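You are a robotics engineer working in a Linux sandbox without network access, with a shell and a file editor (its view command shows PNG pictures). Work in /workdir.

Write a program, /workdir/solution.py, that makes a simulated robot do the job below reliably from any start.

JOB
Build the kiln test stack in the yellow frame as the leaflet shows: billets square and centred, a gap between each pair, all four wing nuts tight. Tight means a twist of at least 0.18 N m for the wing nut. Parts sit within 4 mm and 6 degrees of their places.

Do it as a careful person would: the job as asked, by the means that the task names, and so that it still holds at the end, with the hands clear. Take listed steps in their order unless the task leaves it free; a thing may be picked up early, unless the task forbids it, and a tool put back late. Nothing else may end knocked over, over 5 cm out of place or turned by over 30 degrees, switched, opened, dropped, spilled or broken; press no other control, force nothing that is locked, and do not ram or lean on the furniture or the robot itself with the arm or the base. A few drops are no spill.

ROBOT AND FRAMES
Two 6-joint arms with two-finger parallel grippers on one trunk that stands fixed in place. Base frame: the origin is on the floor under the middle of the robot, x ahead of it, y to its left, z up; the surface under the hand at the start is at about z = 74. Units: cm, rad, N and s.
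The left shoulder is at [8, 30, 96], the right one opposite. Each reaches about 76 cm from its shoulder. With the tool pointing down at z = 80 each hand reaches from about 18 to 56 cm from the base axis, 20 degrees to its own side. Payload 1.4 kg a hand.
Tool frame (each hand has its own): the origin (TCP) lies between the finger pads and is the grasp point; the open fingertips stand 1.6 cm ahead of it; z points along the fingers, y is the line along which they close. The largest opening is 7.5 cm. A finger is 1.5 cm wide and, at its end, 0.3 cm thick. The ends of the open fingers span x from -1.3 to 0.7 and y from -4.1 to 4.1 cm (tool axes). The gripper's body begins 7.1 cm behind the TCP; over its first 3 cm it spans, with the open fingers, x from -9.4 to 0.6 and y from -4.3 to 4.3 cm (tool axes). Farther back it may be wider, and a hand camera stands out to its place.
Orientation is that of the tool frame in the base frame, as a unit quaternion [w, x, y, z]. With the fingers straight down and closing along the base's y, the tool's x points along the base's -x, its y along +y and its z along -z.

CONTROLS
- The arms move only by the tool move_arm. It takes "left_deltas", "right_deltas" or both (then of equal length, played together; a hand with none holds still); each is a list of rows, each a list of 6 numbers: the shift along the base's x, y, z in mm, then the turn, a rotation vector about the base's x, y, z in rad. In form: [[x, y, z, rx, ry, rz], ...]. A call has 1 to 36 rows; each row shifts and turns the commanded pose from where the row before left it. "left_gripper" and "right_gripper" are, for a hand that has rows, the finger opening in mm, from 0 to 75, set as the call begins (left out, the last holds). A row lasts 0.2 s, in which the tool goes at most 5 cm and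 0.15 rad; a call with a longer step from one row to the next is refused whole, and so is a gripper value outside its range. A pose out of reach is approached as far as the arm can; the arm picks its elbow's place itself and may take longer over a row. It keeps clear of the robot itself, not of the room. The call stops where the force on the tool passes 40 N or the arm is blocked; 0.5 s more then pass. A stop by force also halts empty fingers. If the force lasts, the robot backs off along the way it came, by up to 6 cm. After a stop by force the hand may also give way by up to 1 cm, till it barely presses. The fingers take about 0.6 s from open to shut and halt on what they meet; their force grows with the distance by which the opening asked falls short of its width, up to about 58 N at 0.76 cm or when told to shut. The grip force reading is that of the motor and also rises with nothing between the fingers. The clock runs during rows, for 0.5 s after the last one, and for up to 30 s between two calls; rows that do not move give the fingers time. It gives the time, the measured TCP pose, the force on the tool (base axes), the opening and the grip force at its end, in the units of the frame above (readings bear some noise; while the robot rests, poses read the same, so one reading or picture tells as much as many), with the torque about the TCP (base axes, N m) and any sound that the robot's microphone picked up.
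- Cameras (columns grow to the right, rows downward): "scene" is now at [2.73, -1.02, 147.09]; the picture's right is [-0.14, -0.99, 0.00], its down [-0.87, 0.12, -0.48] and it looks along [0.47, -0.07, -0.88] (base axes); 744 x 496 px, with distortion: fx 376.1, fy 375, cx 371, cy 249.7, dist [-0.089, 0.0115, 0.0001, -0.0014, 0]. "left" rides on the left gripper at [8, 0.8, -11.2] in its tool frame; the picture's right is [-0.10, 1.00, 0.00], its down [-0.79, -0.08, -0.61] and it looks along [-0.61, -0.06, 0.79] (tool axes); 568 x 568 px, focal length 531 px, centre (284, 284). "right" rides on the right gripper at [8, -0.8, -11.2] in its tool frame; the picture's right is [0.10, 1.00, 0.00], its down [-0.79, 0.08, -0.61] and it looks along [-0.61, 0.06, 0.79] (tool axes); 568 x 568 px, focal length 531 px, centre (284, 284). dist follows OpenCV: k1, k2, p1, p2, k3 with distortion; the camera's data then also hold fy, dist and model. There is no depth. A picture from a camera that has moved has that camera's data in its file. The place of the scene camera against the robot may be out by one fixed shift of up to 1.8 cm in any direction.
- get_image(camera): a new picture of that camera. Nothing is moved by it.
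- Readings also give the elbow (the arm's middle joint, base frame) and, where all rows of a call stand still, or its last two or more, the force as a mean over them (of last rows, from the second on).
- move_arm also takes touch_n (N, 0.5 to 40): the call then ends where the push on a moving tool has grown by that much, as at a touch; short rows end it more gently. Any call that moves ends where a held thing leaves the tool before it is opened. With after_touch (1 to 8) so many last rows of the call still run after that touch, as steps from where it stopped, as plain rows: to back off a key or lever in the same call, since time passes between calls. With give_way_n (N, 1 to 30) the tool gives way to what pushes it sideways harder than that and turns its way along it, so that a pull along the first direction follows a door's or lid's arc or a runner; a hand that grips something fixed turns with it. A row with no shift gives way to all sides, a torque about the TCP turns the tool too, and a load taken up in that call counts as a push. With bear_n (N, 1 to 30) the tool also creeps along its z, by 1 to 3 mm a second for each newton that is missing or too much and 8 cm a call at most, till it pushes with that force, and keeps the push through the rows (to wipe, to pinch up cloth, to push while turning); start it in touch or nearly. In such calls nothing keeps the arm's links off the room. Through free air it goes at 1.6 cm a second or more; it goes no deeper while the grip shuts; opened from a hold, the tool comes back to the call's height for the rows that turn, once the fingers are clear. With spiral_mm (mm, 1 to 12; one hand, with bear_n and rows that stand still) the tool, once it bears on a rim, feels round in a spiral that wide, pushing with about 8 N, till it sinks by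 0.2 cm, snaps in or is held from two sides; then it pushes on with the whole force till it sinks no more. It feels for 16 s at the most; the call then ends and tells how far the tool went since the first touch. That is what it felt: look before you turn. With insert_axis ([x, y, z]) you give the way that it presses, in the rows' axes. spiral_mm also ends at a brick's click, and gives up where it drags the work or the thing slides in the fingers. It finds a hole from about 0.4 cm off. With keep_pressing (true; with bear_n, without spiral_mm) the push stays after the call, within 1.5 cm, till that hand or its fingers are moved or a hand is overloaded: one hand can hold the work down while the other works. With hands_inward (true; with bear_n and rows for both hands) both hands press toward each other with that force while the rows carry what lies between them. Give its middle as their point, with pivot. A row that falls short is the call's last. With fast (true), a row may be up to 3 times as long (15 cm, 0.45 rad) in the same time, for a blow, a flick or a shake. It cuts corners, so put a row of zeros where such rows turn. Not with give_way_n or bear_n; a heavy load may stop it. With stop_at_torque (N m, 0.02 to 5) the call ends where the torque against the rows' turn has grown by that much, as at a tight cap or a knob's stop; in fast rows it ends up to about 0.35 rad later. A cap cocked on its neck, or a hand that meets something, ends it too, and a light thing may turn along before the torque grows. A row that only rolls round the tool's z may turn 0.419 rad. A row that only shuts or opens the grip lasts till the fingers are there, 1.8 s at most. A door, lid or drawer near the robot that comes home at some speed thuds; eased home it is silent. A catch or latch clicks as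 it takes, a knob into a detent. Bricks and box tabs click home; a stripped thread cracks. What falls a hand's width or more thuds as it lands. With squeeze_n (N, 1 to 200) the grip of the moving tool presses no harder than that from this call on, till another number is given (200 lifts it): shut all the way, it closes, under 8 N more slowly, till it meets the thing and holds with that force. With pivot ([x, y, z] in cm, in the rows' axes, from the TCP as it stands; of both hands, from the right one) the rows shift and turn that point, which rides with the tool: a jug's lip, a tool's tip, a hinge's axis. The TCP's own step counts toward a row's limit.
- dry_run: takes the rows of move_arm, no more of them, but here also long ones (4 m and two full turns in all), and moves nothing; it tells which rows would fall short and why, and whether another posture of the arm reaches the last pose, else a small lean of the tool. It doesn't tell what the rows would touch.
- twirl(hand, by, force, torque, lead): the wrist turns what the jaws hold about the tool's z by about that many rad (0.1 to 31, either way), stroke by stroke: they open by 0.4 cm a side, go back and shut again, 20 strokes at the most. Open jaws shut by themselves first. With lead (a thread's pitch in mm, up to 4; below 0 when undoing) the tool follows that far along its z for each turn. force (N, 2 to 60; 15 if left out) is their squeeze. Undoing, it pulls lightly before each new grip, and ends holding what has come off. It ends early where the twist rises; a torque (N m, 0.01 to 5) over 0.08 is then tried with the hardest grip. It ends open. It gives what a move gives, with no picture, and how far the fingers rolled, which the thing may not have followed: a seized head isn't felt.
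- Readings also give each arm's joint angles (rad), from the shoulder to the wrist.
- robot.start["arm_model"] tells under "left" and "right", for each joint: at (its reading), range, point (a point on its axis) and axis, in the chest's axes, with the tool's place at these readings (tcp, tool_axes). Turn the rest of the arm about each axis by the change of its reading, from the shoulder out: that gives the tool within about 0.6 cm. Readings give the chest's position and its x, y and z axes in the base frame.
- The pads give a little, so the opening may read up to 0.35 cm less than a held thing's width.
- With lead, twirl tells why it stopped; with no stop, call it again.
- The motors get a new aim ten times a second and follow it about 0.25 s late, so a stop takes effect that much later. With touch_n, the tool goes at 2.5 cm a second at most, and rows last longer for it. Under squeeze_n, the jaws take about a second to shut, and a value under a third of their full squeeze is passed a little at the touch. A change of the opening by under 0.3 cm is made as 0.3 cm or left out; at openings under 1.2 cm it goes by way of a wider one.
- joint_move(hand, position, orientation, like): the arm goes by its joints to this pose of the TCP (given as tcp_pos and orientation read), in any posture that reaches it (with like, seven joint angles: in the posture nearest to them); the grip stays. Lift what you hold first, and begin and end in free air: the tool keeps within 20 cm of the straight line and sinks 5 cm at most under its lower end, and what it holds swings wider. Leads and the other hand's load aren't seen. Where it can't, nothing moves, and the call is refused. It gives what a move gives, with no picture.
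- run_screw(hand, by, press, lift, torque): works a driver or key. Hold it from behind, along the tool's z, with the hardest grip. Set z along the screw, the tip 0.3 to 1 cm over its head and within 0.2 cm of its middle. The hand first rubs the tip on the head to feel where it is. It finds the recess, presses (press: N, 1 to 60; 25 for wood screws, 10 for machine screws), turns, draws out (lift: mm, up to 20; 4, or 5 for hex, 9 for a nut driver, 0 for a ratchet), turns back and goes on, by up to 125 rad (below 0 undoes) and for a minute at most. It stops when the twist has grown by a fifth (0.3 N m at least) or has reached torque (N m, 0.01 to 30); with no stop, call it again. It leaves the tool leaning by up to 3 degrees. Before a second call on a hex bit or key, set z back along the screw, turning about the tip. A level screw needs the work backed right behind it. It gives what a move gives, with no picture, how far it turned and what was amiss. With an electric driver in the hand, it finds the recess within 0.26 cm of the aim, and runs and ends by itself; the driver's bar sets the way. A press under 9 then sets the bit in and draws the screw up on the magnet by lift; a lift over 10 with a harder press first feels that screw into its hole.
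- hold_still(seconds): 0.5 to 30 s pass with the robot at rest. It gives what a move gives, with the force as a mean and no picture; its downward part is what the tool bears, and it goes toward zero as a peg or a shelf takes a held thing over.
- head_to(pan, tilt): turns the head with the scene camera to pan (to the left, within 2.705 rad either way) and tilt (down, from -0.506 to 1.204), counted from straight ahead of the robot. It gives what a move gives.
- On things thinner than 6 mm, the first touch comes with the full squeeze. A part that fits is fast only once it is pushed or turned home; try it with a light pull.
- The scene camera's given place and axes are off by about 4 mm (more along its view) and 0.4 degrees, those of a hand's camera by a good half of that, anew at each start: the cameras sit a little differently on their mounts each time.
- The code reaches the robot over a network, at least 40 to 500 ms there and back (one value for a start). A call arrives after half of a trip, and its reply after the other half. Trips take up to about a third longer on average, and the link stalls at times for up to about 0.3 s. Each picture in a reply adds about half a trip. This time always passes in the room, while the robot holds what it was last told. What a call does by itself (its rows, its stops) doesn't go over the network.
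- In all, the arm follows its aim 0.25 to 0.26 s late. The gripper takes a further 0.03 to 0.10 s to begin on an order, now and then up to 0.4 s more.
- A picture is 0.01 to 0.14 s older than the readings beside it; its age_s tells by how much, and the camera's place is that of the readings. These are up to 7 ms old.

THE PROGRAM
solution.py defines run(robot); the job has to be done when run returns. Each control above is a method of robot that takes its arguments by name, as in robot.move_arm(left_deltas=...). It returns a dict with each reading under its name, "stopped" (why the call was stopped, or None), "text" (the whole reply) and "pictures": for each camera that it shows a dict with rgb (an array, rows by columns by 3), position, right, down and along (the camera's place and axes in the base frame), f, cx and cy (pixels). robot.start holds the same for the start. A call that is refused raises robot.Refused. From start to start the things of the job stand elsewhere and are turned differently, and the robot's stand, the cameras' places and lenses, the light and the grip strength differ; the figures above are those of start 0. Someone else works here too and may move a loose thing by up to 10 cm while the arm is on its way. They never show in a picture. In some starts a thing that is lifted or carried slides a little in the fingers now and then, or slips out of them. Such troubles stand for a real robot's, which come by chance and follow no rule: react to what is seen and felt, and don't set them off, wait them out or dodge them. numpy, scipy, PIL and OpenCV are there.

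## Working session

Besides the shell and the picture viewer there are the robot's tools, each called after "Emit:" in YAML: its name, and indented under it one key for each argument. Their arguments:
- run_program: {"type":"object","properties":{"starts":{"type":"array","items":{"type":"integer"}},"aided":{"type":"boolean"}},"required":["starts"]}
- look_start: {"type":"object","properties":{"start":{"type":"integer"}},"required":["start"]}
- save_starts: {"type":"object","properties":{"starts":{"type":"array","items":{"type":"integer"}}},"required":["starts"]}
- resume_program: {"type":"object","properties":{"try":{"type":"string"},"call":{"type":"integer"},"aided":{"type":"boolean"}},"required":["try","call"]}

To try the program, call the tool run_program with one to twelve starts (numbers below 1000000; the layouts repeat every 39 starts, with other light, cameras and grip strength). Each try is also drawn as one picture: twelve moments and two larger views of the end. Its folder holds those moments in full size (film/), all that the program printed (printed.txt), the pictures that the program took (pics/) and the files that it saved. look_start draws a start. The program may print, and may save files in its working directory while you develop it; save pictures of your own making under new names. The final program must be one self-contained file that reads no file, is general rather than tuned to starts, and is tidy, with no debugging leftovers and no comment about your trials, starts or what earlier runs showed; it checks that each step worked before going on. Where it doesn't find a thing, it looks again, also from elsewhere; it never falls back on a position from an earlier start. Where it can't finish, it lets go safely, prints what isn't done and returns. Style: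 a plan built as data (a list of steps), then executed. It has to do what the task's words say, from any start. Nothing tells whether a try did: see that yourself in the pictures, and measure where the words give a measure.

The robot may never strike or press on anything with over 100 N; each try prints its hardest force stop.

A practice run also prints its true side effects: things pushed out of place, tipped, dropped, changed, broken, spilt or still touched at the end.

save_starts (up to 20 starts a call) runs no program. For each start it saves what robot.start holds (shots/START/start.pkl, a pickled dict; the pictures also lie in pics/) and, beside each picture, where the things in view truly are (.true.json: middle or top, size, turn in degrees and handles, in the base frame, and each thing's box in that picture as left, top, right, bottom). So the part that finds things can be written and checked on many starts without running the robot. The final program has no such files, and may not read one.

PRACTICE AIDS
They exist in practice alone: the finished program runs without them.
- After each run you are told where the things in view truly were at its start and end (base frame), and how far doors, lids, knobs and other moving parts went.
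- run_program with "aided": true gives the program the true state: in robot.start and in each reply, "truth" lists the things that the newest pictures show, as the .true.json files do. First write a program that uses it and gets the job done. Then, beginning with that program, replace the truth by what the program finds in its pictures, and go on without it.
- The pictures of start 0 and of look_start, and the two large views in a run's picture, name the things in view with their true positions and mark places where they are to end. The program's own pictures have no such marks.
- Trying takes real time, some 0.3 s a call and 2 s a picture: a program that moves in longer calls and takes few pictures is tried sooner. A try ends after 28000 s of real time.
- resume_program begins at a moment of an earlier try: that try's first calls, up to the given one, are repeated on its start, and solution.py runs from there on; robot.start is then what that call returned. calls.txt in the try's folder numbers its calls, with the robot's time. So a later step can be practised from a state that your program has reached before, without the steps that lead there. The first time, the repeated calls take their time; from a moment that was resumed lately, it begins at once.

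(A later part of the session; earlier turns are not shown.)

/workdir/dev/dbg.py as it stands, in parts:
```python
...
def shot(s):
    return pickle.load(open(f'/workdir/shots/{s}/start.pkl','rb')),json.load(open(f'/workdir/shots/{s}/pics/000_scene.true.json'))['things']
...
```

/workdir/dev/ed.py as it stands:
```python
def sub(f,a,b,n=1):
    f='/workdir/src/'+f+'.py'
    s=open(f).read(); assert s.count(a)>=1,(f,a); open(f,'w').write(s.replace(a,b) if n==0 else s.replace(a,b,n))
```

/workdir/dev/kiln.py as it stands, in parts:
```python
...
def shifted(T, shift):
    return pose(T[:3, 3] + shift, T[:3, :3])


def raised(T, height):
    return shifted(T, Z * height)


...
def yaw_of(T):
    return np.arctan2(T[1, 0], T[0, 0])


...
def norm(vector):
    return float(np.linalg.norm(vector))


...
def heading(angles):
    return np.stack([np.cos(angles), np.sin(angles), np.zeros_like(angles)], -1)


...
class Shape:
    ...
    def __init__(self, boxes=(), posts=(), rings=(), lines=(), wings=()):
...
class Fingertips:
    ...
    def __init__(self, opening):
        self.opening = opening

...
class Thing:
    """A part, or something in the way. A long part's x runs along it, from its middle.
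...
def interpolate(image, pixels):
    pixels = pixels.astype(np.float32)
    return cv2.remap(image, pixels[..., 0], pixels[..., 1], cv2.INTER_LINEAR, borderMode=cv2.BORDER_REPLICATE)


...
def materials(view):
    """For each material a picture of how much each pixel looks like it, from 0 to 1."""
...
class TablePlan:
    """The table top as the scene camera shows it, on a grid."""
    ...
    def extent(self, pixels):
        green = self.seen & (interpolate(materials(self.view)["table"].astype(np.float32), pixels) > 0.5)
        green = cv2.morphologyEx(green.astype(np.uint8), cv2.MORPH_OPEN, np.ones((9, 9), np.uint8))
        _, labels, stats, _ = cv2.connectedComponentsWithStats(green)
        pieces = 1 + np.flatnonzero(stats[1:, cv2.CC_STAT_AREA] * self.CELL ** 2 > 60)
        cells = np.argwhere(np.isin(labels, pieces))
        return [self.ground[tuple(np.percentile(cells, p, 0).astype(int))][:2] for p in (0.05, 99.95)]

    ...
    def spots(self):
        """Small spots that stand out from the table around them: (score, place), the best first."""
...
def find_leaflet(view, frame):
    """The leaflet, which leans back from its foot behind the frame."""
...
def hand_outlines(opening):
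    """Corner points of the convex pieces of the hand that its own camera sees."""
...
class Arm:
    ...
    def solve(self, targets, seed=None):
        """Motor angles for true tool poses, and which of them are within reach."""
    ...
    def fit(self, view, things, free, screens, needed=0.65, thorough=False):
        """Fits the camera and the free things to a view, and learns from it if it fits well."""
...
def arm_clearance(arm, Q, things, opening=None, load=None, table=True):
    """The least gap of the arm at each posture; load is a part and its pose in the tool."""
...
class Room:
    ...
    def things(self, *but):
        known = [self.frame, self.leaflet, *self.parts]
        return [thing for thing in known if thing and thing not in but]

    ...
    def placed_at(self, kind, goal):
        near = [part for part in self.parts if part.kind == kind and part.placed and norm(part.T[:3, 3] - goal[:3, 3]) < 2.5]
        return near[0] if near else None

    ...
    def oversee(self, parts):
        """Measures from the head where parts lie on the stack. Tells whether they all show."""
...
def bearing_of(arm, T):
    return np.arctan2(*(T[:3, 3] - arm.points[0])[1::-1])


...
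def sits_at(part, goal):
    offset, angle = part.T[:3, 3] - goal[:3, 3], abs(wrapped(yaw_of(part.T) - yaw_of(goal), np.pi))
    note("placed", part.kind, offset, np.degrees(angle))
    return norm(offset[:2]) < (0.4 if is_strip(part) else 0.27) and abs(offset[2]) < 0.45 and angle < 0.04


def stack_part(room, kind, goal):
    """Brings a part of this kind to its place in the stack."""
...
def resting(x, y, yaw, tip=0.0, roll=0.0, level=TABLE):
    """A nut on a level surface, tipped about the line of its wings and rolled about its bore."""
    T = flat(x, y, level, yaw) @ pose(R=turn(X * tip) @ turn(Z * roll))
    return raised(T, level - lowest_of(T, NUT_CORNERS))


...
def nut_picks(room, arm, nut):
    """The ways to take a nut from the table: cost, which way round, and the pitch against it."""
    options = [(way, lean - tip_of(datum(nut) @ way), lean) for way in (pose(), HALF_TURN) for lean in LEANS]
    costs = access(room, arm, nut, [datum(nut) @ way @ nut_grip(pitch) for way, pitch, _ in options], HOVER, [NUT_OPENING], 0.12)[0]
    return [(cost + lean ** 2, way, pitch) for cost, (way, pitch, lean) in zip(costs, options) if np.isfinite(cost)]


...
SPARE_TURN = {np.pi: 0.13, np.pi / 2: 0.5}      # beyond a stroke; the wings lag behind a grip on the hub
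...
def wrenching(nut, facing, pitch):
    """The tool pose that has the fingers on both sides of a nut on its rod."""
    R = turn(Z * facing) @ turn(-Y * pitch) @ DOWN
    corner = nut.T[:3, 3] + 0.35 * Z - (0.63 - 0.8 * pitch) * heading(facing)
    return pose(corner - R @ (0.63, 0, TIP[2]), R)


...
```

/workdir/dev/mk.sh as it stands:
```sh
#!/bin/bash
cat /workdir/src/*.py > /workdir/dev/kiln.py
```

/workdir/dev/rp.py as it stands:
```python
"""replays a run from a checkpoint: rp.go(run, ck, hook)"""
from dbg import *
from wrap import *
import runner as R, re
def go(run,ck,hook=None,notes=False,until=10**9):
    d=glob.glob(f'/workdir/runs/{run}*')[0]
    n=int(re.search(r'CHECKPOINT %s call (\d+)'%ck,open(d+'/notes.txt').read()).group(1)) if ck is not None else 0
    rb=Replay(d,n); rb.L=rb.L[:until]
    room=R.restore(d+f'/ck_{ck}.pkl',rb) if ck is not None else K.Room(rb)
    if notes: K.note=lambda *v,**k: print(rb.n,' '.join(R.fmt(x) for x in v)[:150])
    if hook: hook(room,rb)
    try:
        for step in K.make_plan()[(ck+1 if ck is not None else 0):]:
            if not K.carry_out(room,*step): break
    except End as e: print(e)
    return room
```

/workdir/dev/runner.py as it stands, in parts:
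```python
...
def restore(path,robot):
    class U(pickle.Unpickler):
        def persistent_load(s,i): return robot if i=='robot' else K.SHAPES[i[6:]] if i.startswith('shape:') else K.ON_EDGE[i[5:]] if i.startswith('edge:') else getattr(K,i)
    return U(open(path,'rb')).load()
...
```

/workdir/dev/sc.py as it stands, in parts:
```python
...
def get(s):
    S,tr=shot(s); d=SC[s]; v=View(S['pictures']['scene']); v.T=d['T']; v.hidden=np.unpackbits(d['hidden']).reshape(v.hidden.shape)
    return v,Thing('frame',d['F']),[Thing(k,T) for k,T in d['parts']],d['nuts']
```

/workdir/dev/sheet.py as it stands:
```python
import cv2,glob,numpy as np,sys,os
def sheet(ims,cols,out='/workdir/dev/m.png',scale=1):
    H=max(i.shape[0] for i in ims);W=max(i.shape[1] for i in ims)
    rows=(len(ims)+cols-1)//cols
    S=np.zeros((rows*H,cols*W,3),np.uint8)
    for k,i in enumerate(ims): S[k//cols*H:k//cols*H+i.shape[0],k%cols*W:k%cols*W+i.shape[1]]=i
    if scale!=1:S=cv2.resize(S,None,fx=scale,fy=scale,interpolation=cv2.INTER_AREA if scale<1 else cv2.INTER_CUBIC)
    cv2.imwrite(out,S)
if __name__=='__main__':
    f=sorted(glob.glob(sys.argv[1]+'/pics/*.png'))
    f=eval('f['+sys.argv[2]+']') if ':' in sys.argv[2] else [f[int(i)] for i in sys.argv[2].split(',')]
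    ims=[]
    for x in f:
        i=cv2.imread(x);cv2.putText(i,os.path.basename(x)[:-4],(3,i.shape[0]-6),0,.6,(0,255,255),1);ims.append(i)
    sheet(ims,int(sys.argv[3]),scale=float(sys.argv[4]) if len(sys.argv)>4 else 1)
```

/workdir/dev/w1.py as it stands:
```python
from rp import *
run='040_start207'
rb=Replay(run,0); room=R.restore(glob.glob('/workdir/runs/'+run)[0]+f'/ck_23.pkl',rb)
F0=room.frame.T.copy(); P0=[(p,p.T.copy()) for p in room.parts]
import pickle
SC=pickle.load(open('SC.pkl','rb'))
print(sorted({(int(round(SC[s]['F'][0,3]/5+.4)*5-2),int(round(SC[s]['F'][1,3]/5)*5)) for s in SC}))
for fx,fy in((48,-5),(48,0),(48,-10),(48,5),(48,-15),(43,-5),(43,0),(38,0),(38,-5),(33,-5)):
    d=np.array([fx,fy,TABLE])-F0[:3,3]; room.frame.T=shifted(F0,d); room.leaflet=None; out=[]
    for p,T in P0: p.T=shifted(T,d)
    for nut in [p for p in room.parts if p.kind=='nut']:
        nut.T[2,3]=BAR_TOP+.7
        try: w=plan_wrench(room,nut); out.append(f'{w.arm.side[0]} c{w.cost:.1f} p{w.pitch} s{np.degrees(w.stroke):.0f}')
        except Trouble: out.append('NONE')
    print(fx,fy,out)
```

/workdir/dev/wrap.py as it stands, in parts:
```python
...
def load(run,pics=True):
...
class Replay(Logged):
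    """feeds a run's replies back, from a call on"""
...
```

```bash
cd /workdir/dev; cat dbg.py | head -40; grep -E "STEP|placed|overseen|held green|down " ../runs/040_start207/notes.txt | awk '$1>=500 && $1<=790' | cut -c1-130 | head -90
```

```text
import pickle,json,glob,sys,time
import kiln as K
from kiln import *
from sheet import sheet
np.set_printoptions(precision=2,suppress=True,linewidth=170)
HH={'red-ended billet':('red',3.0),'green-ended billet':('green',2.4),'blue-ended billet':('blue',1.8),'drilled sticker':('sticker',1.6),'clamp bar':('bar',1.8)}
def truth_things(T):
    out=[]
    for t in T:
        if t['name'] in HH:
            k,h=HH[t['name']]
            if 'billet' in t['name']: out.append(Thing(k,flat(*t['centre'],np.radians(t['yaw']))))
            else: out.append(Thing(k,flat(*t['centre'],np.radians(t['yaw']+90))))
    return out
def shot(s):
    return pickle.load(open(f'/workdir/shots/{s}/start.pkl','rb')),json.load(open(f'/workdir/shots/{s}/pics/000_scene.true.json'))['things']
def draw(view,things,k=1,box=None,gain=None,screens=(),spacing=5,text=''):
    im=view.rgb[...,::-1]
    g=gain or min(3,200/np.percentile(im,95)); im=np.clip(im*g,0,255).astype(np.uint8)
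    im=im.copy(); cs,_=cv2.findContours(view.hidden,cv2.RETR_LIST,cv2.CHAIN_APPROX_NONE); cv2.drawContours(im,cs,-1,(255,120,0),1)
    x0,y0,x1,y1=box or (0,0,im.shape[1],im.shape[0])
    im=cv2.resize(im[y0:y1,x0:x1],None,fx=k,fy=k,interpolation=cv2.INTER_CUBIC)
    for t in things:
        e=Edges(view,t,[*things,*screens],spacing); o,tr=e.measure(1.5)
        for u,oo,tt in zip(e.pixels,o,tr):
            c=(0,255,0) if tt>.3 and abs(oo)<1.2 else (255,0,255)
            p=(u+.5-(x0,y0))*k-.5
            cv2.circle(im,tuple(np.rint(p*8).astype(int)),8 if k>1.4 else 5,c,-1,cv2.LINE_AA,3)
    cv2.putText(im,text,(3,im.shape[0]-6),0,.5,(0,255,255),1)
    return im
def rough_mask(v,h):
    m=v.hidden
    for P in ([(0,325),(100,255),(145,195),(158,205),(130,455),(280,465),(285,530),(410,530),(408,260),(425,220),(490,300),(568,360),(568,568),(0,568)],):
        P=np.array(P)
        if h=='left': P=P*[-1,1]+[567,0]; P=np.vstack([P[:4],[(437,440),(285,450),(285,510),(160,520)],P[8:]])
        cv2.fillPoly(m,[P.astype(np.int32)],1)
class Fake:
    def __init__(s,start): s.start=start
500 down [-0.08 0.02 0.28 | -0.1 -0.4 0.2] [-0.70 0.00 -0.20]
503 placed green [-0.06 -0.27 -0.00] 0.32
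510 held green (0.94 219) [0.21 0.01 0.01 | -0.1 -0.2 -0.3] <136>
512 held green (0.98 229) [-0.04 -0.01 0.01 | 0.1 0.0 0.1] <137>
514 held green (0.94 219) [0.13 0.02 -0.01 | -0.1 0.1 -0.1] <138>
517 down [0.04 0.17 -0.03 | 0.3 -0.1 0.5] [-2.80 0.30 -0.50]
520 placed green [0.06 -0.11 -0.00] 0.52
523 overseen green (0.94 185) [0.00 -0.22 -0.00 | 0.0 -0.0 -0.1] <140>
523 overseen green (0.95 188) [0.01 0.00 -0.00 | 0.0 -0.0 0.0] <141>
523 placed green [0.06 -0.33 -0.00] 0.41
523 placed green [0.02 -0.07 -0.00] 0.32
532 held green (0.99 230) [0.28 0.01 -0.03 | -0.1 -0.1 0.1] <143>
534 held green (0.89 211) [-0.57 0.00 0.05 | 0.3 -0.4 0.3] <144>
536 held green (0.93 215) [0.43 0.00 -0.03 | -0.3 0.3 -0.3] <145>
539 down [0.14 0.03 0.13 | -0.1 -0.4 -0.0] [-0.70 0.10 -0.90]
542 placed green [0.13 -0.15 -0.00] 0.05
545 overseen green (0.99 195) [0.02 -0.17 -0.00 | 0.0 -0.0 -0.1] <147>
545 overseen green (0.96 189) [-0.00 -0.00 -0.00 | -0.0 -0.0 0.0] <148>
545 placed green [0.15 -0.32 -0.00] 0.09
545 placed green [0.02 -0.07 -0.00] 0.31
553 held green (0.88 228) [-0.08 0.01 0.01 | -0.1 -0.3 -0.1] <150>
555 held green (0.79 193) [-0.14 0.01 -0.25 | 0.1 -0.5 0.2] <151>
557 held green (0.71 199) [0.11 0.01 -0.03 | -0.1 0.3 -0.2] <152>
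557 held green (0.83 219) [0.54 0.01 -0.04 | -0.1 0.3 -0.2] <153>
561 down [0.13 0.06 0.10 | 0.3 -0.4 0.1] [1.80 0.60 0.70]
564 placed green [0.13 -0.31 0.00] 0.25
572 held green (0.97 223) [0.26 0.04 0.02 | -0.3 0.0 -0.3] <156>
574 held green (0.99 228) [-0.05 -0.03 -0.00 | 0.1 -0.1 0.1] <157>
576 held green (0.97 223) [0.13 0.02 -0.00 | -0.1 0.1 0.1] <158>
581 down [-0.14 0.28 -0.03 | 0.1 -0.1 0.4] [-0.20 -0.40 1.90]
584 placed green [-0.10 -0.10 0.00] 0.26
587 overseen green (0.82 161) [-0.02 -0.22 0.00 | 0.0 -0.0 -0.0] <160>
587 overseen green (0.94 186) [0.01 -0.00 -0.00 | 0.0 -0.0 -0.0] <161>
587 placed green [-0.12 -0.32 0.00] 0.26
587 placed green [0.02 -0.08 -0.00] 0.33
597 held green (0.96 226) [0.25 0.02 -0.02 | -0.0 -0.0 -0.3] <163>
599 held green (0.95 226) [-0.06 -0.02 0.02 | 0.1 0.0 0.1] <164>
601 held green (0.97 228) [0.08 0.02 -0.01 | -0.1 0.1 -0.1] <165>
607 down [0.01 0.14 0.45 | 0.3 -0.4 0.2] [-2.60 -1.00 -0.50]
610 placed green [0.00 -0.12 0.00] 0.35
613 overseen green (0.89 175) [-0.00 -0.23 0.00 | 0.0 -0.0 -0.1] <167>
613 overseen green (0.95 187) [-0.00 -0.00 -0.00 | -0.0 -0.0 0.0] <168>
613 placed green [0.00 -0.35 0.00] 0.27
613 placed green [0.02 -0.08 -0.00] 0.31
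624 held green (0.97 232) [0.05 0.04 -0.00 | -0.0 -0.2 -0.6] <171>
626 held green (0.92 221) [0.15 -0.02 -0.02 | -0.0 0.2 0.3] <172>
628 held green (0.96 229) [0.02 0.02 0.00 | -0.0 0.0 -0.0] <173>
631 down [-0.04 0.01 -0.04 | 0.0 0.0 -0.0] [-2.70 -0.70 1.30]
634 placed green [-0.03 -0.21 0.00] 0.18
637 overseen green (0.85 166) [-0.03 -0.16 -0.00 | 0.0 -0.0 -0.1] <175>
637 overseen green (0.96 189) [-0.01 0.00 -0.00 | 0.0 -0.0 0.0] <176>
637 placed green [-0.07 -0.37 0.00] 0.08
637 placed green [0.01 -0.08 -0.00] 0.30
647 held green (0.97 226) [0.22 0.01 -0.00 | -0.1 -0.1 0.1] <178>
649 held green (0.93 218) [-0.11 -0.01 0.02 | 0.1 -0.0 0.1] <179>
651 held green (0.91 212) [0.09 0.01 -0.01 | -0.0 0.1 -0.1] <180>
653 down [-0.12 0.04 -0.02 | 0.1 -0.1 0.3] [0.80 0.30 0.00]
656 placed green [-0.11 -0.17 0.00] 0.29
659 overseen green (0.82 160) [-0.03 -0.29 -0.00 | 0.0 -0.0 -0.0] <182>
659 overseen green (0.95 187) [0.01 0.01 -0.00 | 0.0 -0.0 -0.0] <183>
659 placed green [-0.13 -0.45 0.00] 0.25
659 placed green [0.02 -0.07 -0.00] 0.32
667 held green (0.96 230) [0.09 -0.00 0.00 | -0.1 -0.3 -0.2] <185>
669 held green (0.96 229) [0.04 0.00 0.01 | 0.1 0.1 0.3] <186>
671 held green (0.97 231) [0.18 0.02 -0.01 | -0.2 0.2 -0.1] <187>
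673 down [-0.09 0.17 -0.05 | 0.1 -0.2 0.3] [0.10 0.50 0.10]
676 placed green [-0.04 -0.06 0.00] 0.30
679 overseen green (0.85 166) [-0.03 -0.21 -0.00 | 0.0 -0.0 -0.0] <189>
679 overseen green (0.96 190) [-0.00 -0.01 -0.00 | 0.0 -0.0 -0.0] <190>
679 placed green [-0.08 -0.27 0.00] 0.25
679 placed green [0.02 -0.07 -0.00] 0.33
687 held green (0.96 250) [-0.11 0.01 -0.00 | -0.2 -0.3 -0.1] <192>
689 held green (0.92 242) [-0.02 -0.01 0.01 | 0.1 0.1 0.1] <193>
691 held green (0.88 229) [0.00 0.01 0.01 | -0.1 -0.0 -0.1] <194>
695 down [0.25 0.07 0.29 | 0.0 -0.9 -0.1] [-0.20 -0.10 -0.40]
698 placed green [0.27 0.07 -0.00] 0.12
707 held green (0.85 223) [-0.02 0.01 0.01 | -0.1 -0.1 0.1] <197>
709 held green (0.93 242) [-0.02 -0.02 0.03 | 0.0 -0.1 0.0] <198>
711 held green (0.70 202) [-0.02 0.02 -0.03 | -0.0 0.2 -0.0] <199>
711 held green (0.85 240) [0.78 0.02 -0.05 | -0.0 0.3 -0.0] <200>
715 down [-0.03 0.06 0.10 | 0.0 0.0 0.2] [1.50 -0.50 -1.50]
718 placed green [-0.03 -0.64 -0.00] 0.23
725 held green (0.94 221) [-0.01 0.02 -0.02 | -0.2 -0.3 -0.3] <203>
727 held green (0.90 215) [-0.16 0.01 0.02 | 0.2 -0.1 0.4] <204>
729 held green (0.89 213) [0.35 0.01 -0.02 | -0.1 0.3 -0.2] <205>
736 down [-0.14 -0.08 0.06 | -0.0 -0.0 0.0] [0.60 0.40 -2.10]
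739 placed green [-0.16 -0.29 -0.00] 0.19
746 held green (0.98 229) [0.22 0.01 -0.11 | -0.0 -0.0 0.2] <208>
748 held green (0.92 213) [-0.01 -0.01 -0.24 | 0.1 -2.2 0.0] <209>
750 held green (0.94 220) [-0.07 0.02 0.00 | -0.0 -0.1 -0.1] <210>
```

```bash
cd /workdir; awk '/STEP 25 /,0' runs/040_start201/notes.txt | grep -v "settle\| fit " | sed 's/\[[^]]*|[^]]*\]//' | cut -c1-120 | head -50; cd dev; bash mk.sh; python w1.py
```

```text
871 STEP 25 tighten a wing nut
871 wrench right 4.22 0.30 -20.83 90.00
873 on rod True 0.44 [0.03 -0.04 -0.03] 16.70 expected 0.04 16.74 <176>
877 turned 0.79  1.58 [-1.90 -1.50 0.90] M 0.03 h 0.04 1823.00 
878 turned 19.93  1.58 [-0.90 0.00 -0.10] M 0.04 h 0.04 1824.70 
879 turned 16.43  1.58 [0.80 -1.60 0.50] M 0.06 h 0.03 1826.10 
881 on rod True 0.34 [-0.01 -0.05 0.12] 161.18 expected 0.03 159.43 <177>
884 turned 1.13  3.89 [2.50 -0.10 0.20] M 0.02 h 0.03 1833.70 
885 turned 7.53  3.89 [0.80 -0.50 -0.20] M 0.06 h 0.03 1835.00 
886 turned 7.61  3.89 [-1.00 -0.40 -1.10] M 0.09 h 0.02 1836.30 
887 turned 7.58  3.89 [1.40 -0.10 0.40] M 0.06 h 0.02 1837.60 
888 turned 7.71  3.89 [-0.90 -1.00 -0.10] M 0.08 h 0.02 1838.80 
889 turned 7.49  3.89 [3.40 0.90 0.80] M 0.05 h 0.02 1840.10 
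890 turned 7.85  3.89 [-0.30 -1.50 -1.90] M 0.06 h 0.01 1841.30 
891 turned 7.49  3.89 [0.30 -0.30 -1.20] M 0.07 h 0.01 1842.60 
892 turned 7.40  3.89 [0.20 -0.40 1.00] M 0.09 h 0.01 1843.90 
893 turned 7.66  3.89 [-1.20 -1.80 0.30] M 0.05 h 0.01 1845.10 
894 turned 7.76  3.89 [-1.80 -2.30 -1.10] M 0.07 h 0.00 1846.40 
895 turned 7.59  3.89 [-1.90 -1.70 -1.00] M 0.08 h 0.00 1847.60 
896 turned 7.15  3.89 [-0.60 -1.20 -0.50] M 0.07 h -0.00 1849.10 
898 turned 0.70  1.58 [3.50 0.40 1.90] M 0.10 h -0.00 1854.30 
899 turned 19.50  1.58 [1.70 0.00 1.80] M 0.10 h -0.01 1855.90 
900 turned 19.29  1.50 [0.00 0.50 1.20] M 0.04 h -0.01 1857.60 
901 turned 18.88  1.49 [-2.30 -1.70 -0.70] M 0.13 h -0.02 1859.20 
902 turned 19.10  1.49 [-2.30 -2.00 -0.30] M 0.11 h -0.03 1860.90 
903 turned 11.80  1.49 [-3.10 -2.40 0.30] M 0.14 h -0.03 1862.30 
905 on rod True 0.37 [-0.01 -0.05 0.08] 1.85 expected -0.04 160.29 <178>
908 turned 0.62  1.58 [0.90 1.00 0.40] M 0.07 h -0.04 1867.70 
909 turned 20.03  1.50 [-1.20 -0.30 0.40] M 0.05 h -0.04 1869.40 
911 on rod True 0.32 [-0.01 -0.05 0.07] 1.84 expected -0.04 161.75 <179>
914 turned 0.26  1.58 [-1.20 -0.10 -0.30] M 0.05 h -0.04 1874.90 
915 turned 19.78  1.50 [-1.90 -0.90 0.00] M 0.04 h -0.04 1876.50 
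917 on rod True 0.31 [-0.01 -0.05 0.07] 1.78 expected -0.05 161.85 <180>
921 turned 0.41  1.58 [-1.10 -0.90 0.60] M 0.01 h -0.05 1882.80 
922 turned 19.75  1.50 [-1.90 -1.50 0.50] M 0.02 h -0.05 1884.50 
924 on rod True 0.37 [-0.01 -0.06 0.08] 1.45 expected -0.06 161.82 <181>
927 turned 0.37  1.58 [-2.60 -0.90 0.20] M 0.03 h -0.06 1890.20 
928 turned 19.66  1.50 [1.00 1.00 3.10] M -0.00 h -0.06 1891.80 
930 on rod True 0.37 [-0.01 -0.05 0.07] 1.29 expected -0.06 161.42 <182>
933 turned 0.25  1.57 [-0.60 -0.10 0.30] M 0.07 h -0.06 1897.30 
934 turned 19.99  1.49 [-2.20 -2.00 -0.20] M -0.00 h -0.06 1898.90 
936 on rod True 0.34 [-0.01 -0.07 0.05] 1.55 expected -0.07 161.11 <183>
939 turned 0.27  1.58 [-1.50 -0.90 0.20] M 0.04 h -0.07 1904.40 
940 turned 19.70  1.50 [0.70 -0.20 0.20] M 0.04 h -0.07 1906.10 
942 on rod True 0.36 [-0.01 -0.06 0.08] 1.22 expected -0.08 161.41 <184>
946 turned 0.30  1.58 [1.20 1.20 0.30] M 0.08 h -0.08 1912.40 
947 turned 19.83  1.50 [-3.70 -1.20 0.10] M -0.02 h -0.08 1914.10 
949 on rod True 0.39 [-0.01 -0.06 0.07] 0.90 expected -0.08 160.74 <185>
952 turned 0.33  1.58 [2.00 0.80 2.30] M 0.09 h -0.08 1920.00 
953 turned 19.75  1.50 [-1.40 -1.30 0.30] M 0.02 h -0.08 1921.60 
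[(33, -15), (33, -10), (33, -5), (38, -20), (38, -15), (38, -10), (38, 0), (38, 5), (43, -20), (43, -15), (43, -10), (43, -5), (43, 0), (43, 10), (48, -15), (48, -10), (48, -5)]
48 -5 ['l c10.6 p0.8 s90', 'l c1.9 p0.15 s180', 'r c6.2 p0.8 s90', 'r c0.8 p0.15 s180']
48 0 ['l c6.7 p0.8 s90', 'l c1.2 p0.15 s180', 'r c8.9 p0.8 s90', 'r c1.4 p0.15 s180']
48 -10 ['NONE', 'r c2.1 p0.15 s180', 'r c5.5 p0.6 s90', 'r c0.4 p0 s180']
48 5 ['l c6.0 p0.6 s90', 'l c0.6 p0 s180', 'NONE', 'r c2.4 p0.15 s180']
48 -15 ['r c7.4 p0.8 s90', 'r c1.3 p0.15 s180', 'r c5.4 p0.6 s90', 'r c0.0 p0 s180']
43 -5 ['l c5.9 p0.6 s90', 'l c1.1 p0.15 s180', 'r c5.0 p0.45 s90', 'r c0.0 p0 s180']
43 0 ['l c5.3 p0.45 s90', 'l c0.5 p0 s180', 'r c5.4 p0.6 s90', 'r c0.6 p0.15 s180']
38 0 ['l c2.7 p0.15 s180', 'l c0.5 p0 s180', 'r c4.8 p0.45 s90', 'r c0.0 p0 s180']
38 -5 ['l c5.3 p0.45 s90', 'l c0.5 p0 s180', 'r c2.3 p0.15 s180', 'r c0.0 p0 s180']
33 -5 ['l c2.2 p0.15 s180', 'l c0.5 p0 s180', 'r c1.1 p0.15 s180', 'r c0.0 p0 s180']
```

```bash
cd /workdir/dev; cat > w3.py <<'E'
from rp import *
run='040_start207'
rb=Replay(run,0); room=R.restore(glob.glob('/workdir/runs/'+run)[0]+f'/ck_23.pkl',rb)
F0=room.frame.T.copy(); P0=[(p,p.T.copy()) for p in room.parts]
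SC=pickle.load(open('SC.pkl','rb'))
print(F0[:3,3]); print([(s,SC[s]['F'][:2,3].round(1).tolist(),round(np.degrees(yaw_of(SC[s]['F'])))) for s in SC if SC[s]['F'][0,3]>46])
print(room.arms[0].limits)
for fx,fy in((48,-10),):
    d=np.array([fx,fy,TABLE])-F0[:3,3]; room.frame.T=shifted(F0,d); room.leaflet=None; out=[]
    for p,T in P0: p.T=shifted(T,d)
    nut=[p for p in room.parts if p.kind=='nut'][0]; print(nut.T[:3,3])
    others=room.things(nut,room.frame); step=np.pi/24
    for arm in room.arms:
      for pitch in (.45,.6,.7,.8,.87,.95,1.05):
        facings = bearing_of(arm, nut.T) + step * np.arange(-12, 13)
        Q, reached = arm.solve([[raised(wrenching(nut, facing, pitch), up) for up in (BAR_TOP - nut.T[2, 3], 3)] for facing in facings])
        g=arm_clearance(arm,Q[:,0],others,WIDE)
        print(arm.side[0],pitch,''.join('x' if not reached[i,0] else 'u' if not reached[i,1] else 'c' if g[i]<-.1 else str(min(9,int(Q[i,0,2]*10))) for i in range(len(Q))), g[reached[:,0]].min().round(2) if reached[:,0].any() else '')
E
python w3.py
```

```text
[48.48 -5.67 74.  ]
[(3, [49.2, -5.8], 0), (12, [47.7, -6.0], 0), (15, [47.3, -16.0], 0), (20, [48.9, -9.3], 0), (23, [47.3, -10.0], 0), (26, [47.4, -4.3], 0), (37, [47.2, -5.1], 0), (101, [47.2, -9.0], 0), (104, [48.0, -6.5], 0), (115, [47.1, -5.7], 0), (120, [47.3, -3.6], 0), (129, [47.8, -3.7], 0), (132, [48.8, -13.8], 0), (137, [48.7, -9.1], 0), (140, [48.4, -11.4], 0), (143, [46.9, -4.8], 0), (154, [48.4, -3.9], -1), (159, [48.2, -4.5], 0), (168, [46.9, -5.9], 0), (171, [48.1, -15.6], 0), (176, [47.2, -9.3], 0)]
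[[-2.53  2.97]
 [-1.49  2.01]
 [ 0.3   3.  ]
 [-1.49  1.49]
 [ 0.08  3.06]
 [-2.01  2.01]]
[56.16 -2.95 88.84]
l 0.45 xxxxxxxxxxxxxxxxxxxxxxxxx 
l 0.6 xxxxxxxuu7788877uuxxxxxxx 0.37
l 0.7 xxxxxxu89999999998uxxxxxx 0.37
l 0.8 xxxxxu8999999999998uxxxxx 0.36
l 0.87 xxxxx799999999999c97xxxxx -0.39
l 0.95 xxxxu99999999999ccc9uxxxx -1.57
l 1.05 xxxx79999999999cccc97xxxx -1.78
r 0.45 xxxxxxxxxxxxxxxxxxxxxxxxx 
r 0.6 xxxxxxu68899999987uxxxxxx 0.37
r 0.7 xxxxxu79999999999986xxxxx 0.37
r 0.8 xxxxx799999999999998uxxxx 0.36
r 0.87 xxxxu999cc999999999ccxxxx -0.41
r 0.95 xxxx7999ccc99999999ccuxxx -1.61
r 1.05 xxxx899cccc9999cccccccxxx -2.07
```

```bash
cd /workdir/dev; cat > n10.py <<'E'
from rp import *
run='040_start203'
rb=Replay(run,0); room=R.restore(glob.glob('/workdir/runs/'+run)[0]+f'/ck_19.pkl',rb)
print(room.table.low,room.table.high)
rows=[]
for s in range(39):
    st,T=shot(s)
    for t in T:
        if 'nut' in t['name']:
            c=np.array(t['centre']); d=min(norm((c-a.points[0])[:2]) for a in room.arms)
            rows.append((d,s,c.round(1).tolist(),t.get('yaw'),t.get('size')))
for r in sorted(rows,key=lambda r:-r[0])[:14]: print(r)
print(len(rows)); print(min(r[0] for r in rows))
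room.parts=[p for p in room.parts if p.placed]
arm=room.arms[1]
for tip in (0,np.pi/2):
  for d in (20,25,30,40,45,48,51,54,57,60,63,66):
    b=-0.6; s=''
    for yaw in np.arange(0,2*np.pi,np.pi/12):
        nut=Thing('nut',resting(*(arm.points[0]+d*heading(b))[:2],b+yaw,tip))
        s+=str(min(9,len(nut_picks(room,arm,nut))))
    print(round(tip,1),d,s)
E
python n10.py
```

```text
[ 22.75 -83.75] [93.25 44.5 ]
(53.383817352807235, 25, [44.4, -67.1, 74.8], 119.0, [4.0, 1.7, 2.2])
(53.29722495099515, 32, [50.4, -59.5, 75.1], -4.0, [4.0, 1.7, 2.2])
(52.62065175253412, 31, [47.0, -63.0, 75.1], 20.0, [4.0, 1.7, 2.2])
(52.62009830683457, 14, [50.5, -58.1, 74.8], -61.0, [4.0, 1.7, 2.2])
(52.322754690979096, 15, [53.8, -51.3, 74.8], 92.0, [4.0, 1.7, 2.2])
(51.9141368853547, 3, [56.4, 42.5, 74.8], -94.0, [4.0, 1.7, 2.2])
(51.57236018190595, 34, [54.3, -48.1, 74.8], 70.0, [4.0, 1.7, 2.2])
(51.27500220345255, 11, [55.1, -44.8, 75.1], -40.0, [4.0, 1.7, 2.2])
(49.49025762418121, 5, [55.2, -35.4, 74.8], -77.0, [4.0, 1.7, 2.2])
(49.39275594818494, 37, [49.4, -53.6, 74.8], 59.0, [4.0, 1.7, 2.2])
(48.916099786699206, 21, [49.7, 52.0, 75.1], -27.0, [4.0, 1.7, 2.2])
(48.61677251030611, 5, [52.6, 43.9, 75.1], -38.0, [4.0, 1.7, 2.2])
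(48.522182336957805, 3, [49.0, -52.5, 74.8], 136.0, [4.0, 1.7, 2.2])
(48.40116188183334, 15, [54.4, 28.7, 75.1], -33.0, [4.0, 1.7, 2.2])
151
16.785061967226067
0 20 242332222221242332222221
0 25 999995443389999995443389
0 30 999999766999999999766999
0 40 999888788899999888788899
0 45 999776667799999776667799
0 48 999665556699999665556699
0 51 999555555589999555555589
0 54 047444444464047444444464
0 57 004233333240004233333240
0 60 000122222100000122222100
0 63 000011111000000011111000
0 66 000001110000000001110000
1.6 20 220543222220263221111111
1.6 25 999996544499999984333389
1.6 30 999999977999999999655999
1.6 40 999887778899999988888999
1.6 45 999766666799999777777799
1.6 48 999555555599999666666699
1.6 51 998444444479999555555599
1.6 54 046333333354058444444485
1.6 57 002223332220004333333340
1.6 60 000122222100000223332200
1.6 63 000011111000000112221100
1.6 66 000000000000000011111000
```

```bash
cd /workdir; grep -H "TROUBLE" runs/0{2,3,4}*/notes.txt | grep -i "slip\|left the" | cut -c1-120; for r in runs/0{2,3,4}*; do echo -n "$(basename $r):$(grep -c ' closed ' $r/notes.txt 2>/dev/null) "; done; echo; awk '/STEP 16 /,/STEP 24 /' runs/040_start200/notes.txt | grep -E "STEP|TROUBLE|nut move|survey|nut 0.[4-9]|closed" | cut -c1-150
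```

```text
runs/031_start42/notes.txt:83 TROUBLE thread on a sticker the sticker slipped out of the fingers
runs/031_start57/notes.txt:189 TROUBLE lay a green billet the green slipped out of the fingers
runs/031_start57/notes.txt:199 TROUBLE lay a green billet the green slipped out of the fingers
runs/031_start57/notes.txt:749 TROUBLE set on a wing nut the nut slipped out of the fingers
runs/040_start200/notes.txt:823 TROUBLE set on a wing nut the nut slipped out of the fingers
runs/040_start200/notes.txt:1022 TROUBLE set on a wing nut the nut slipped out of the fingers
runs/040_start200/notes.txt:1023 TROUBLE set on a wing nut the nut slipped out of the fingers
runs/040_start202/notes.txt:169 TROUBLE lay a green billet the green slipped out of the fingers
runs/040_start207/notes.txt:59 TROUBLE lay a red billet the red slipped out of the fingers
020_start39:0 021_start39:0 022_start39:0 023_start39:0 024_start39:0 025_start39:0 026_start39:2 027_start39:4 028_start39:0 029_start39:3 030_start39:0 031_start41:7 031_start42:11 031_start46:8 031_start49:1 031_start54:27 031_start57:24 036_start60:0 036_start61:0 036_start62:0 036_start63:0 036_start64:0 036_start65:0 037_start60:4 037_start61:5 037_start62:3 038_start60:3 038_start61:4 038_start62:4 039_start61:1 040_start200:34 040_start201:22 040_start202:8 040_start203:22 040_start204:20 040_start205:22 040_start206:17 040_start207:50 
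623 STEP 16 set on a wing nut
626 nut 0.55 (0.81 183) [54.05 42.67 74.00] 142.36 -0.00 0.00 <171>
626 nut move left 0.72 [54.05 42.67 74.00] True 0.30 [52.60 15.71 90.30] 0.00
631 closed 3.89 [0.10 0.60 2.10]
663 STEP 17 run down a wing nut
753 STEP 18 set on a wing nut
755 nut 0.63 (0.90 201) [38.45 52.21 74.00] 173.61 -0.00 0.00 <194>
755 nut move left 0.18 [38.45 52.21 74.00] True 0.15 [36.20 15.85 90.30] 0.00
762 closed 3.89 [0.00 0.50 2.90]
779 STEP 19 run down a wing nut
810 STEP 20 set on a wing nut
813 nut 0.59 (0.89 198) [57.49 -36.67 74.86] -77.65 90.54 1.27 <203>
813 nut move right 5.54 [57.49 -36.67 74.86] False -0.80 [35.31 -19.56 74.25] 0.30
820 closed 3.89 [-0.70 -0.20 2.00]
823 TROUBLE set on a wing nut the nut slipped out of the fingers
827 survey ((nut [28.70 -37.10] 0) (nut [53.40 -35.70] 0)) <207>
829 nut 0.60 (0.96 173) [54.71 -36.17 75.16] -83.49 114.53 2.12 <208>
829 nut move right 2.92 [54.71 -36.17 75.16] False -2.00 [54.59 -38.10 74.86] 1.57
836 closed 3.89 [-0.70 -0.40 2.50]
844 nut 0.60 (0.95 235) [54.83 -38.07 74.86] -8.14 89.37 -18.53 <213>
844 nut move right 6.06 [54.83 -38.07 74.86] False 1.11 [55.12 -37.07 74.20] 0.23
853 closed 3.82 [-0.50 -0.20 2.00]
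861 nut 0.67 (0.81 193) [55.19 -37.27 74.00] 25.75 -0.00 0.00 <217>
861 nut move right 3.51 [55.19 -37.27 74.00] True 0.60 [52.47 1.71 90.30] 0.00
866 closed 3.89 [0.10 0.20 1.80]
883 STEP 21 run down a wing nut
988 STEP 22 set on a wing nut
992 nut 0.57 (0.91 200) [29.75 -37.36 74.86] -62.89 90.23 0.21 <237>
992 nut move right 2.52 [29.75 -37.36 74.86] False -1.57 [30.27 -36.81 74.86] 1.57
1000 closed 3.86 [-1.70 -0.70 5.20]
1008 nut 0.57 (0.93 231) [30.42 -36.95 74.86] 150.22 90.32 17.39 <242>
1008 nut move right 3.64 [30.42 -36.95 74.86] False 1.13 [30.25 -37.28 74.21] 0.25
1017 closed 3.78 [0.90 0.40 2.90]
1022 TROUBLE set on a wing nut the nut slipped out of the fingers
1023 TROUBLE set on a wing nut the nut slipped out of the fingers
1029 survey ((nut [31.80 -37.20] 0)) <246>
1031 nut 0.62 (0.88 206) [30.92 -38.16 74.86] 89.47 89.95 16.61 <247>
1031 nut move right 4.57 [30.92 -38.16 74.86] False 1.12 [52.20 -43.72 74.20] 0.24
1039 closed 3.80 [-0.20 -1.00 3.00]
1047 nut 0.64 (0.83 199) [52.36 -43.81 74.00] 51.74 -0.00 -0.00 <252>
1047 nut move right 1.41 [52.36 -43.81 74.00] True 0.15 [36.07 1.85 90.30] 0.00
1052 closed 3.89 [0.20 -1.00 3.30]
1076 STEP 23 run down a wing nut
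1110 STEP 24 tighten a wing nut
```

```bash
cd /workdir/dev; cp -r ../src ../src_bak5; cat > e9.py <<'E'
from ed import sub
# A: mask
sub('e_arm','def hand_outlines(opening):','def hand_outlines(opening, sign):')
sub('e_arm','rack = [(x, y - opening / 2, z)','rack = [(x, sign * (opening / 2 - y), z)')
sub('e_arm','hand_outlines(self.opening):','hand_outlines(self.opening, self.sign):')
# B: support
sub('c_vision','''        self.matched, self.covariance = {}, self.prior
''','''        self.matched, self.covariance = {}, self.prior
        self.due = {thing: np.zeros(2) for thing in things}
        for edges in self.edges(spacing):
            self.due[edges.thing] += len(edges.points), edges.crosswise.sum()
''')
sub('c_vision','''        The long edges of a part that has slid along itself still fit, so its ends must show too."""
        found, expected, found_across, expected_across = sum(self.matched[thing] for thing in things or self.things)
''','''        The long edges of a part that has slid along itself still fit, so its ends must show too.
        Edges that the fit has moved out of sight are still expected."""
        things = things or self.things
        found, expected, found_across, expected_across = sum(self.matched[thing] for thing in things)
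        expected, expected_across = np.maximum((expected, expected_across), 0.85 * sum(self.due[thing] for thing in things))
''')
sub('g_scene','''        for along, up, angle, starts in ((0.3, 0.18, 0.04, 1), (1.0, 0.6, 0.2, 6), (3.0, 0.3, 0.1, 6)):
            part.T = expected
''','''        for along, up, angle, starts, handicap in ((0.18, 0.18, 0.04, 1, 0), (0.25, 0.6, 0.2, 6, 0.03), (2.0, 0.3, 0.1, 6, 0.17)):
            part.T = expected
''')
sub('g_scene','''            results.append((fit.support()[0] - 0.03 * len(results), part.T))
            if results[-1][0] > 0.75:
                break
        support, seen = max(results, key=lambda result: result[0])
''','''            results.append((fit.support()[0] - handicap, fit.support()[0], part.T))
            if results[-1][0] > 0.75:
                break
        _, support, seen = max(results, key=lambda result: result[0])
''')
# C: true up
sub('h_parts','''    """Checks a pair of billets from above, and lays anew one that is off its place."""
    for _ in range(4):
        for goal in goals:
            stack_part(room, kind, goal)
        parts = [room.placed_at(kind, goal) for goal in goals]
        room.oversee(parts)
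        astray = [part for part, goal in zip(parts, goals) if not sits_at(part, goal)]
        if not astray:
            room.top_billets = kind, *goals
            return
        astray[0].placed = False
''','''    """Checks a pair of billets from above. One that is off its place is laid anew, allowing for the hand camera's error."""
    aims = list(goals)
    for _ in range(5):
        for aim in aims:
            stack_part(room, kind, aim)
        parts = [room.placed_at(kind, goal) for goal in goals]
        believed = [part.T[:3, 3] for part in parts]
        room.oversee(parts)
        astray = [i for i, part in enumerate(parts) if not sits_at(part, goals[i])]
        if not astray:
            room.top_billets = kind, *goals
            return
        i = astray[0]
        aims[i] = shifted(goals[i], np.clip(believed[i] - parts[i].T[:3, 3], -0.2, 0.2))
        parts[i].placed = False
''')
# D: wrench
sub('k_turning','''SPARE_TURN = {np.pi: 0.13, np.pi / 2: 0.5}      # beyond a stroke; the wings lag behind a grip on the hub
''','''LAG = 0.5           # how far the wings may lag behind a grip on the hub
STROKES = ((np.pi, 0.13, 0), (np.pi / 2, LAG, 3), (np.pi / 2, 0.26, 7), (np.pi / 2, 0.13, 10))     # turn, room beyond it, cost
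''')
sub('k_turning','''    def __init__(self, cost, arm, nut, pitch, end, stroke):
        self.cost, self.arm, self.nut, self.pitch, self.end, self.stroke = cost, arm, nut, pitch, end, stroke
''','''    def __init__(self, cost, arm, nut, pitch, end, stroke, spare):
        self.cost, self.arm, self.nut, self.pitch = cost, arm, nut, pitch
        self.end, self.stroke, self.spare = end, stroke, spare
''')
sub('k_turning','''        latest = self.end + self.stroke + SPARE_TURN[self.stroke]
        start = latest - (latest - yaw_of(self.nut.T)) % self.stroke
''','''        latest = self.end + self.stroke + (LAG if self.stroke < np.pi else self.spare)
        start = min(latest - (latest - yaw_of(self.nut.T)) % self.stroke, self.end + self.stroke + self.spare)
''')
sub('k_turning','''        for stroke, extra in ((np.pi, 0.0), (np.pi / 2, 3.0)):
            count = round((stroke + SPARE_TURN[stroke]) / step) + 1
''','''        for stroke, spare, extra in STROKES:
            count = round((stroke + spare) / step) + 1
''')
sub('k_turning','facings[first] + step / 2, stroke))','facings[first] + step / 2, stroke, spare))')
sub('k_turning','np.degrees(wrench.end), np.degrees(wrench.stroke))','np.degrees(wrench.end), np.degrees(wrench.stroke), wrench.spare)')
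E
python e9.py; bash mk.sh; sed -i "s/s{np.degrees(w.stroke):.0f}'/s{np.degrees(w.stroke):.0f}+{w.spare}'/; s/for fx,fy in(.*/for fx,fy in((48.9,-9.3),(48.4,-11.4),(49.5,-10),(49.2,-5.8),(48.8,-13.8),(47.3,-10),(43,10),(43,-10)):/" w1.py; python w1.py; cat sc.py
```

```text
[(33, -15), (33, -10), (33, -5), (38, -20), (38, -15), (38, -10), (38, 0), (38, 5), (43, -20), (43, -15), (43, -10), (43, -5), (43, 0), (43, 10), (48, -15), (48, -10), (48, -5)]
48.9 -9.3 ['r c15.5 p0.8 s90+0.13', 'r c2.6 p0.15 s180+0.13', 'r c5.8 p0.7 s90+0.5', 'r c0.6 p0.15 s180+0.13']
48.4 -11.4 ['r c11.1 p0.8 s90+0.26', 'r c1.9 p0.15 s180+0.13', 'r c5.6 p0.6 s90+0.5', 'r c0.3 p0 s180+0.13']
49.5 -10 ['r c16.1 p0.8 s90+0.13', 'r c2.6 p0.15 s180+0.13', 'r c6.1 p0.7 s90+0.5', 'r c0.7 p0.15 s180+0.13']
49.2 -5.8 ['l c12.2 p0.8 s90+0.26', 'l c2.4 p0.15 s180+0.13', 'r c6.2 p0.8 s90+0.5', 'r c0.9 p0.15 s180+0.13']
48.8 -13.8 ['r c10.2 p0.8 s90+0.26', 'r c1.6 p0.15 s180+0.13', 'r c5.4 p0.6 s90+0.5', 'r c0.2 p0 s180+0.13']
47.3 -10 ['r c10.6 p0.8 s90+0.26', 'r c2.0 p0.15 s180+0.13', 'r c5.4 p0.6 s90+0.5', 'r c0.2 p0 s180+0.13']
43 10 ['l c3.1 p0.15 s180+0.13', 'l c0.5 p0 s180+0.13', 'l c5.9 p0.6 s90+0.5', 'l c1.0 p0 s180+0.13']
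43 -10 ['r c5.8 p0.7 s90+0.5', 'r c1.1 p0.15 s180+0.13', 'r c4.8 p0.45 s90+0.5', 'r c0.0 p0 s180+0.13']
from dbg import *
SC=pickle.load(open('/workdir/dev/SC.pkl','rb'))
def get(s):
    S,tr=shot(s); d=SC[s]; v=View(S['pictures']['scene']); v.T=d['T']; v.hidden=np.unpackbits(d['hidden']).reshape(v.hidden.shape)
    return v,Thing('frame',d['F']),[Thing(k,T) for k,T in d['parts']],d['nuts']
```

```bash
cd /workdir/dev; cat > e10.py <<'E'
from ed import sub
sub('d_finding','''        green = self.seen & (interpolate(materials(self.view)["table"].astype(np.float32), pixels) > 0.5)
        green = cv2.morphologyEx(green.astype(np.uint8), cv2.MORPH_OPEN, np.ones((9, 9), np.uint8))
        _, labels, stats, _ = cv2.connectedComponentsWithStats(green)
        pieces = 1 + np.flatnonzero(stats[1:, cv2.CC_STAT_AREA] * self.CELL ** 2 > 60)
        cells = np.argwhere(np.isin(labels, pieces))
''','''        """The corners of the largest green stretch, whose pieces may be parted by what lies on it."""
        green = self.seen & (interpolate(materials(self.view)["table"].astype(np.float32), pixels) > 0.5)
        green = cv2.morphologyEx(green.astype(np.uint8), cv2.MORPH_OPEN, np.ones((9, 9), np.uint8))
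        _, labels = cv2.connectedComponents(cv2.dilate(green, np.ones((33, 33), np.uint8)))
        cells = np.argwhere((green > 0) & (labels == np.bincount(labels[green > 0]).argmax()))
''')
E
cp kiln.py kiln_old.py; python e10.py; bash mk.sh; cat > te.py <<'E'
from sc import *
import kiln_old as O
for s in SC:
    v,F,parts,nuts=get(s)
    lf=find_leaflet(v,F); kn=[t for t in (F,lf) if t]
    a=TablePlan(v,kn); b=O.TablePlan(v,kn)
    d=np.abs(np.r_[a.low-b.low,a.high-b.high]).max()
    if d>2 or a.high[1]-a.low[1]>135 or s<8: print(s,s%39,a.low,a.high,'old',b.low,b.high)
E
time python te.py
```

```text
0 0 [ 19.   -61.75] [87.75 54.5 ] old [ 19.   -61.75] [87.75 54.5 ]
1 1 [ 18.75 -68.75] [86.5  49.75] old [ 18.75 -68.75] [86.5  49.75]
2 2 [ 21.25 -54.5 ] [91.75 62.25] old [ 21.25 -54.5 ] [91.75 62.25]
3 3 [ 28.5 -63. ] [94.75 58.5 ] old [ 28.5 -63. ] [94.75 58.5 ]
4 4 [ 20.25 -66.  ] [84.   59.25] old [ 20.25 -66.  ] [84.   59.25]
5 5 [ 23.25 -54.5 ] [93.25 60.75] old [ 23.25 -54.5 ] [93.25 60.75]
6 6 [ 23. -61.] [93.75 59.5 ] old [ 23. -61.] [93.75 59.5 ]
7 7 [ 21.25 -70.25] [92.   48.75] old [ 21.25 -70.25] [92.   48.75]
11 11 [ 21.5 -57. ] [60.75 52.75] old [ 21.5 -57. ] [52.5  52.75]
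28 28 [20.25 -7.5 ] [83.5  58.75] old [ 20.25 -57.  ] [83.5  58.75]
30 30 [ 19.75 -34.75] [83.25 59.5 ] old [ 19.75 -64.25] [83.25 59.5 ]
106 28 [ 20.75 -29.5 ] [84.25 58.75] old [ 20.75 -60.  ] [84.25 58.75]
108 30 [ 19.5  -65.25] [78.25 20.75] old [ 19.5 -65. ] [78.25 59.  ]
113 35 [ 18.5  -58.25] [74.25 57.75] old [ 18.5  -58.25] [64.25 57.75]
118 1 [ 18.5  -70.25] [87. 49.] old [ 18.5 -73. ] [87. 49.]
127 10 [ 19.25 -34.25] [82.5 59. ] old [ 19.25 -63.  ] [82.5  58.75]
144 27 [ 19. -58.] [66. 57.] old [ 19. -58.] [61.5 57. ]
145 28 [20.5  22.25] [64. 56.] old [ 20.25 -57.5 ] [64. 56.]
147 30 [ 18.75 -33.25] [81.5 60. ] old [ 19. -62.] [81.5 60. ]
155 38 [ 18.75 -17.75] [64.25 56.  ] old [ 18.75 -55.75] [64.25 55.75]
175 19 [ 19.  -67.5] [86. 54.] old [ 19.   -69.75] [86. 54.]
real	0m26.818s
user	0m43.772s
sys	0m1.435s
```

```bash
cd /workdir/dev; cat > e11.py <<'E'
from ed import sub
sub('d_finding','''    def extent(self, pixels):
        """The corners of the largest green stretch, whose pieces may be parted by what lies on it."""
''','''    def extent(self, pixels, table):
        """The corners of the green top. With those from an earlier view, a mat on a nearby table is left out."""
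''')
sub('d_finding','''        _, labels = cv2.connectedComponents(cv2.dilate(green, np.ones((33, 33), np.uint8)))
        cells = np.argwhere((green > 0) & (labels == np.bincount(labels[green > 0]).argmax()))
        return [self.ground[tuple(np.percentile(cells, p, 0).astype(int))][:2] for p in (0.05, 99.95)]
''','''        _, labels, stats, _ = cv2.connectedComponentsWithStats(green)
        pieces = 1 + np.flatnonzero(stats[1:, cv2.CC_STAT_AREA] * self.CELL ** 2 > 60)
        points = self.ground[np.isin(labels, pieces)][:, :2]
        if table:
            points = np.vstack([points[np.abs(points[:, 1] - (table.low[1] + table.high[1]) / 2) < 72], table.low, table.high])
        return points.min(0), points.max(0)
''')
sub('d_finding','self.low, self.high = (table.low, table.high) if table else self.extent(pixels)','self.low, self.high = self.extent(pixels, table)')
sub('g_scene','for spot in TablePlan(view, self.things()).spots()]','for spot in TablePlan(view, self.things(), self.table).spots()]')
E
python e11.py; bash mk.sh; sed -i 's/d>2 or/d>1.5 or/; s/or s<8//' te.py; python te.py
```

```text
(no output)
```

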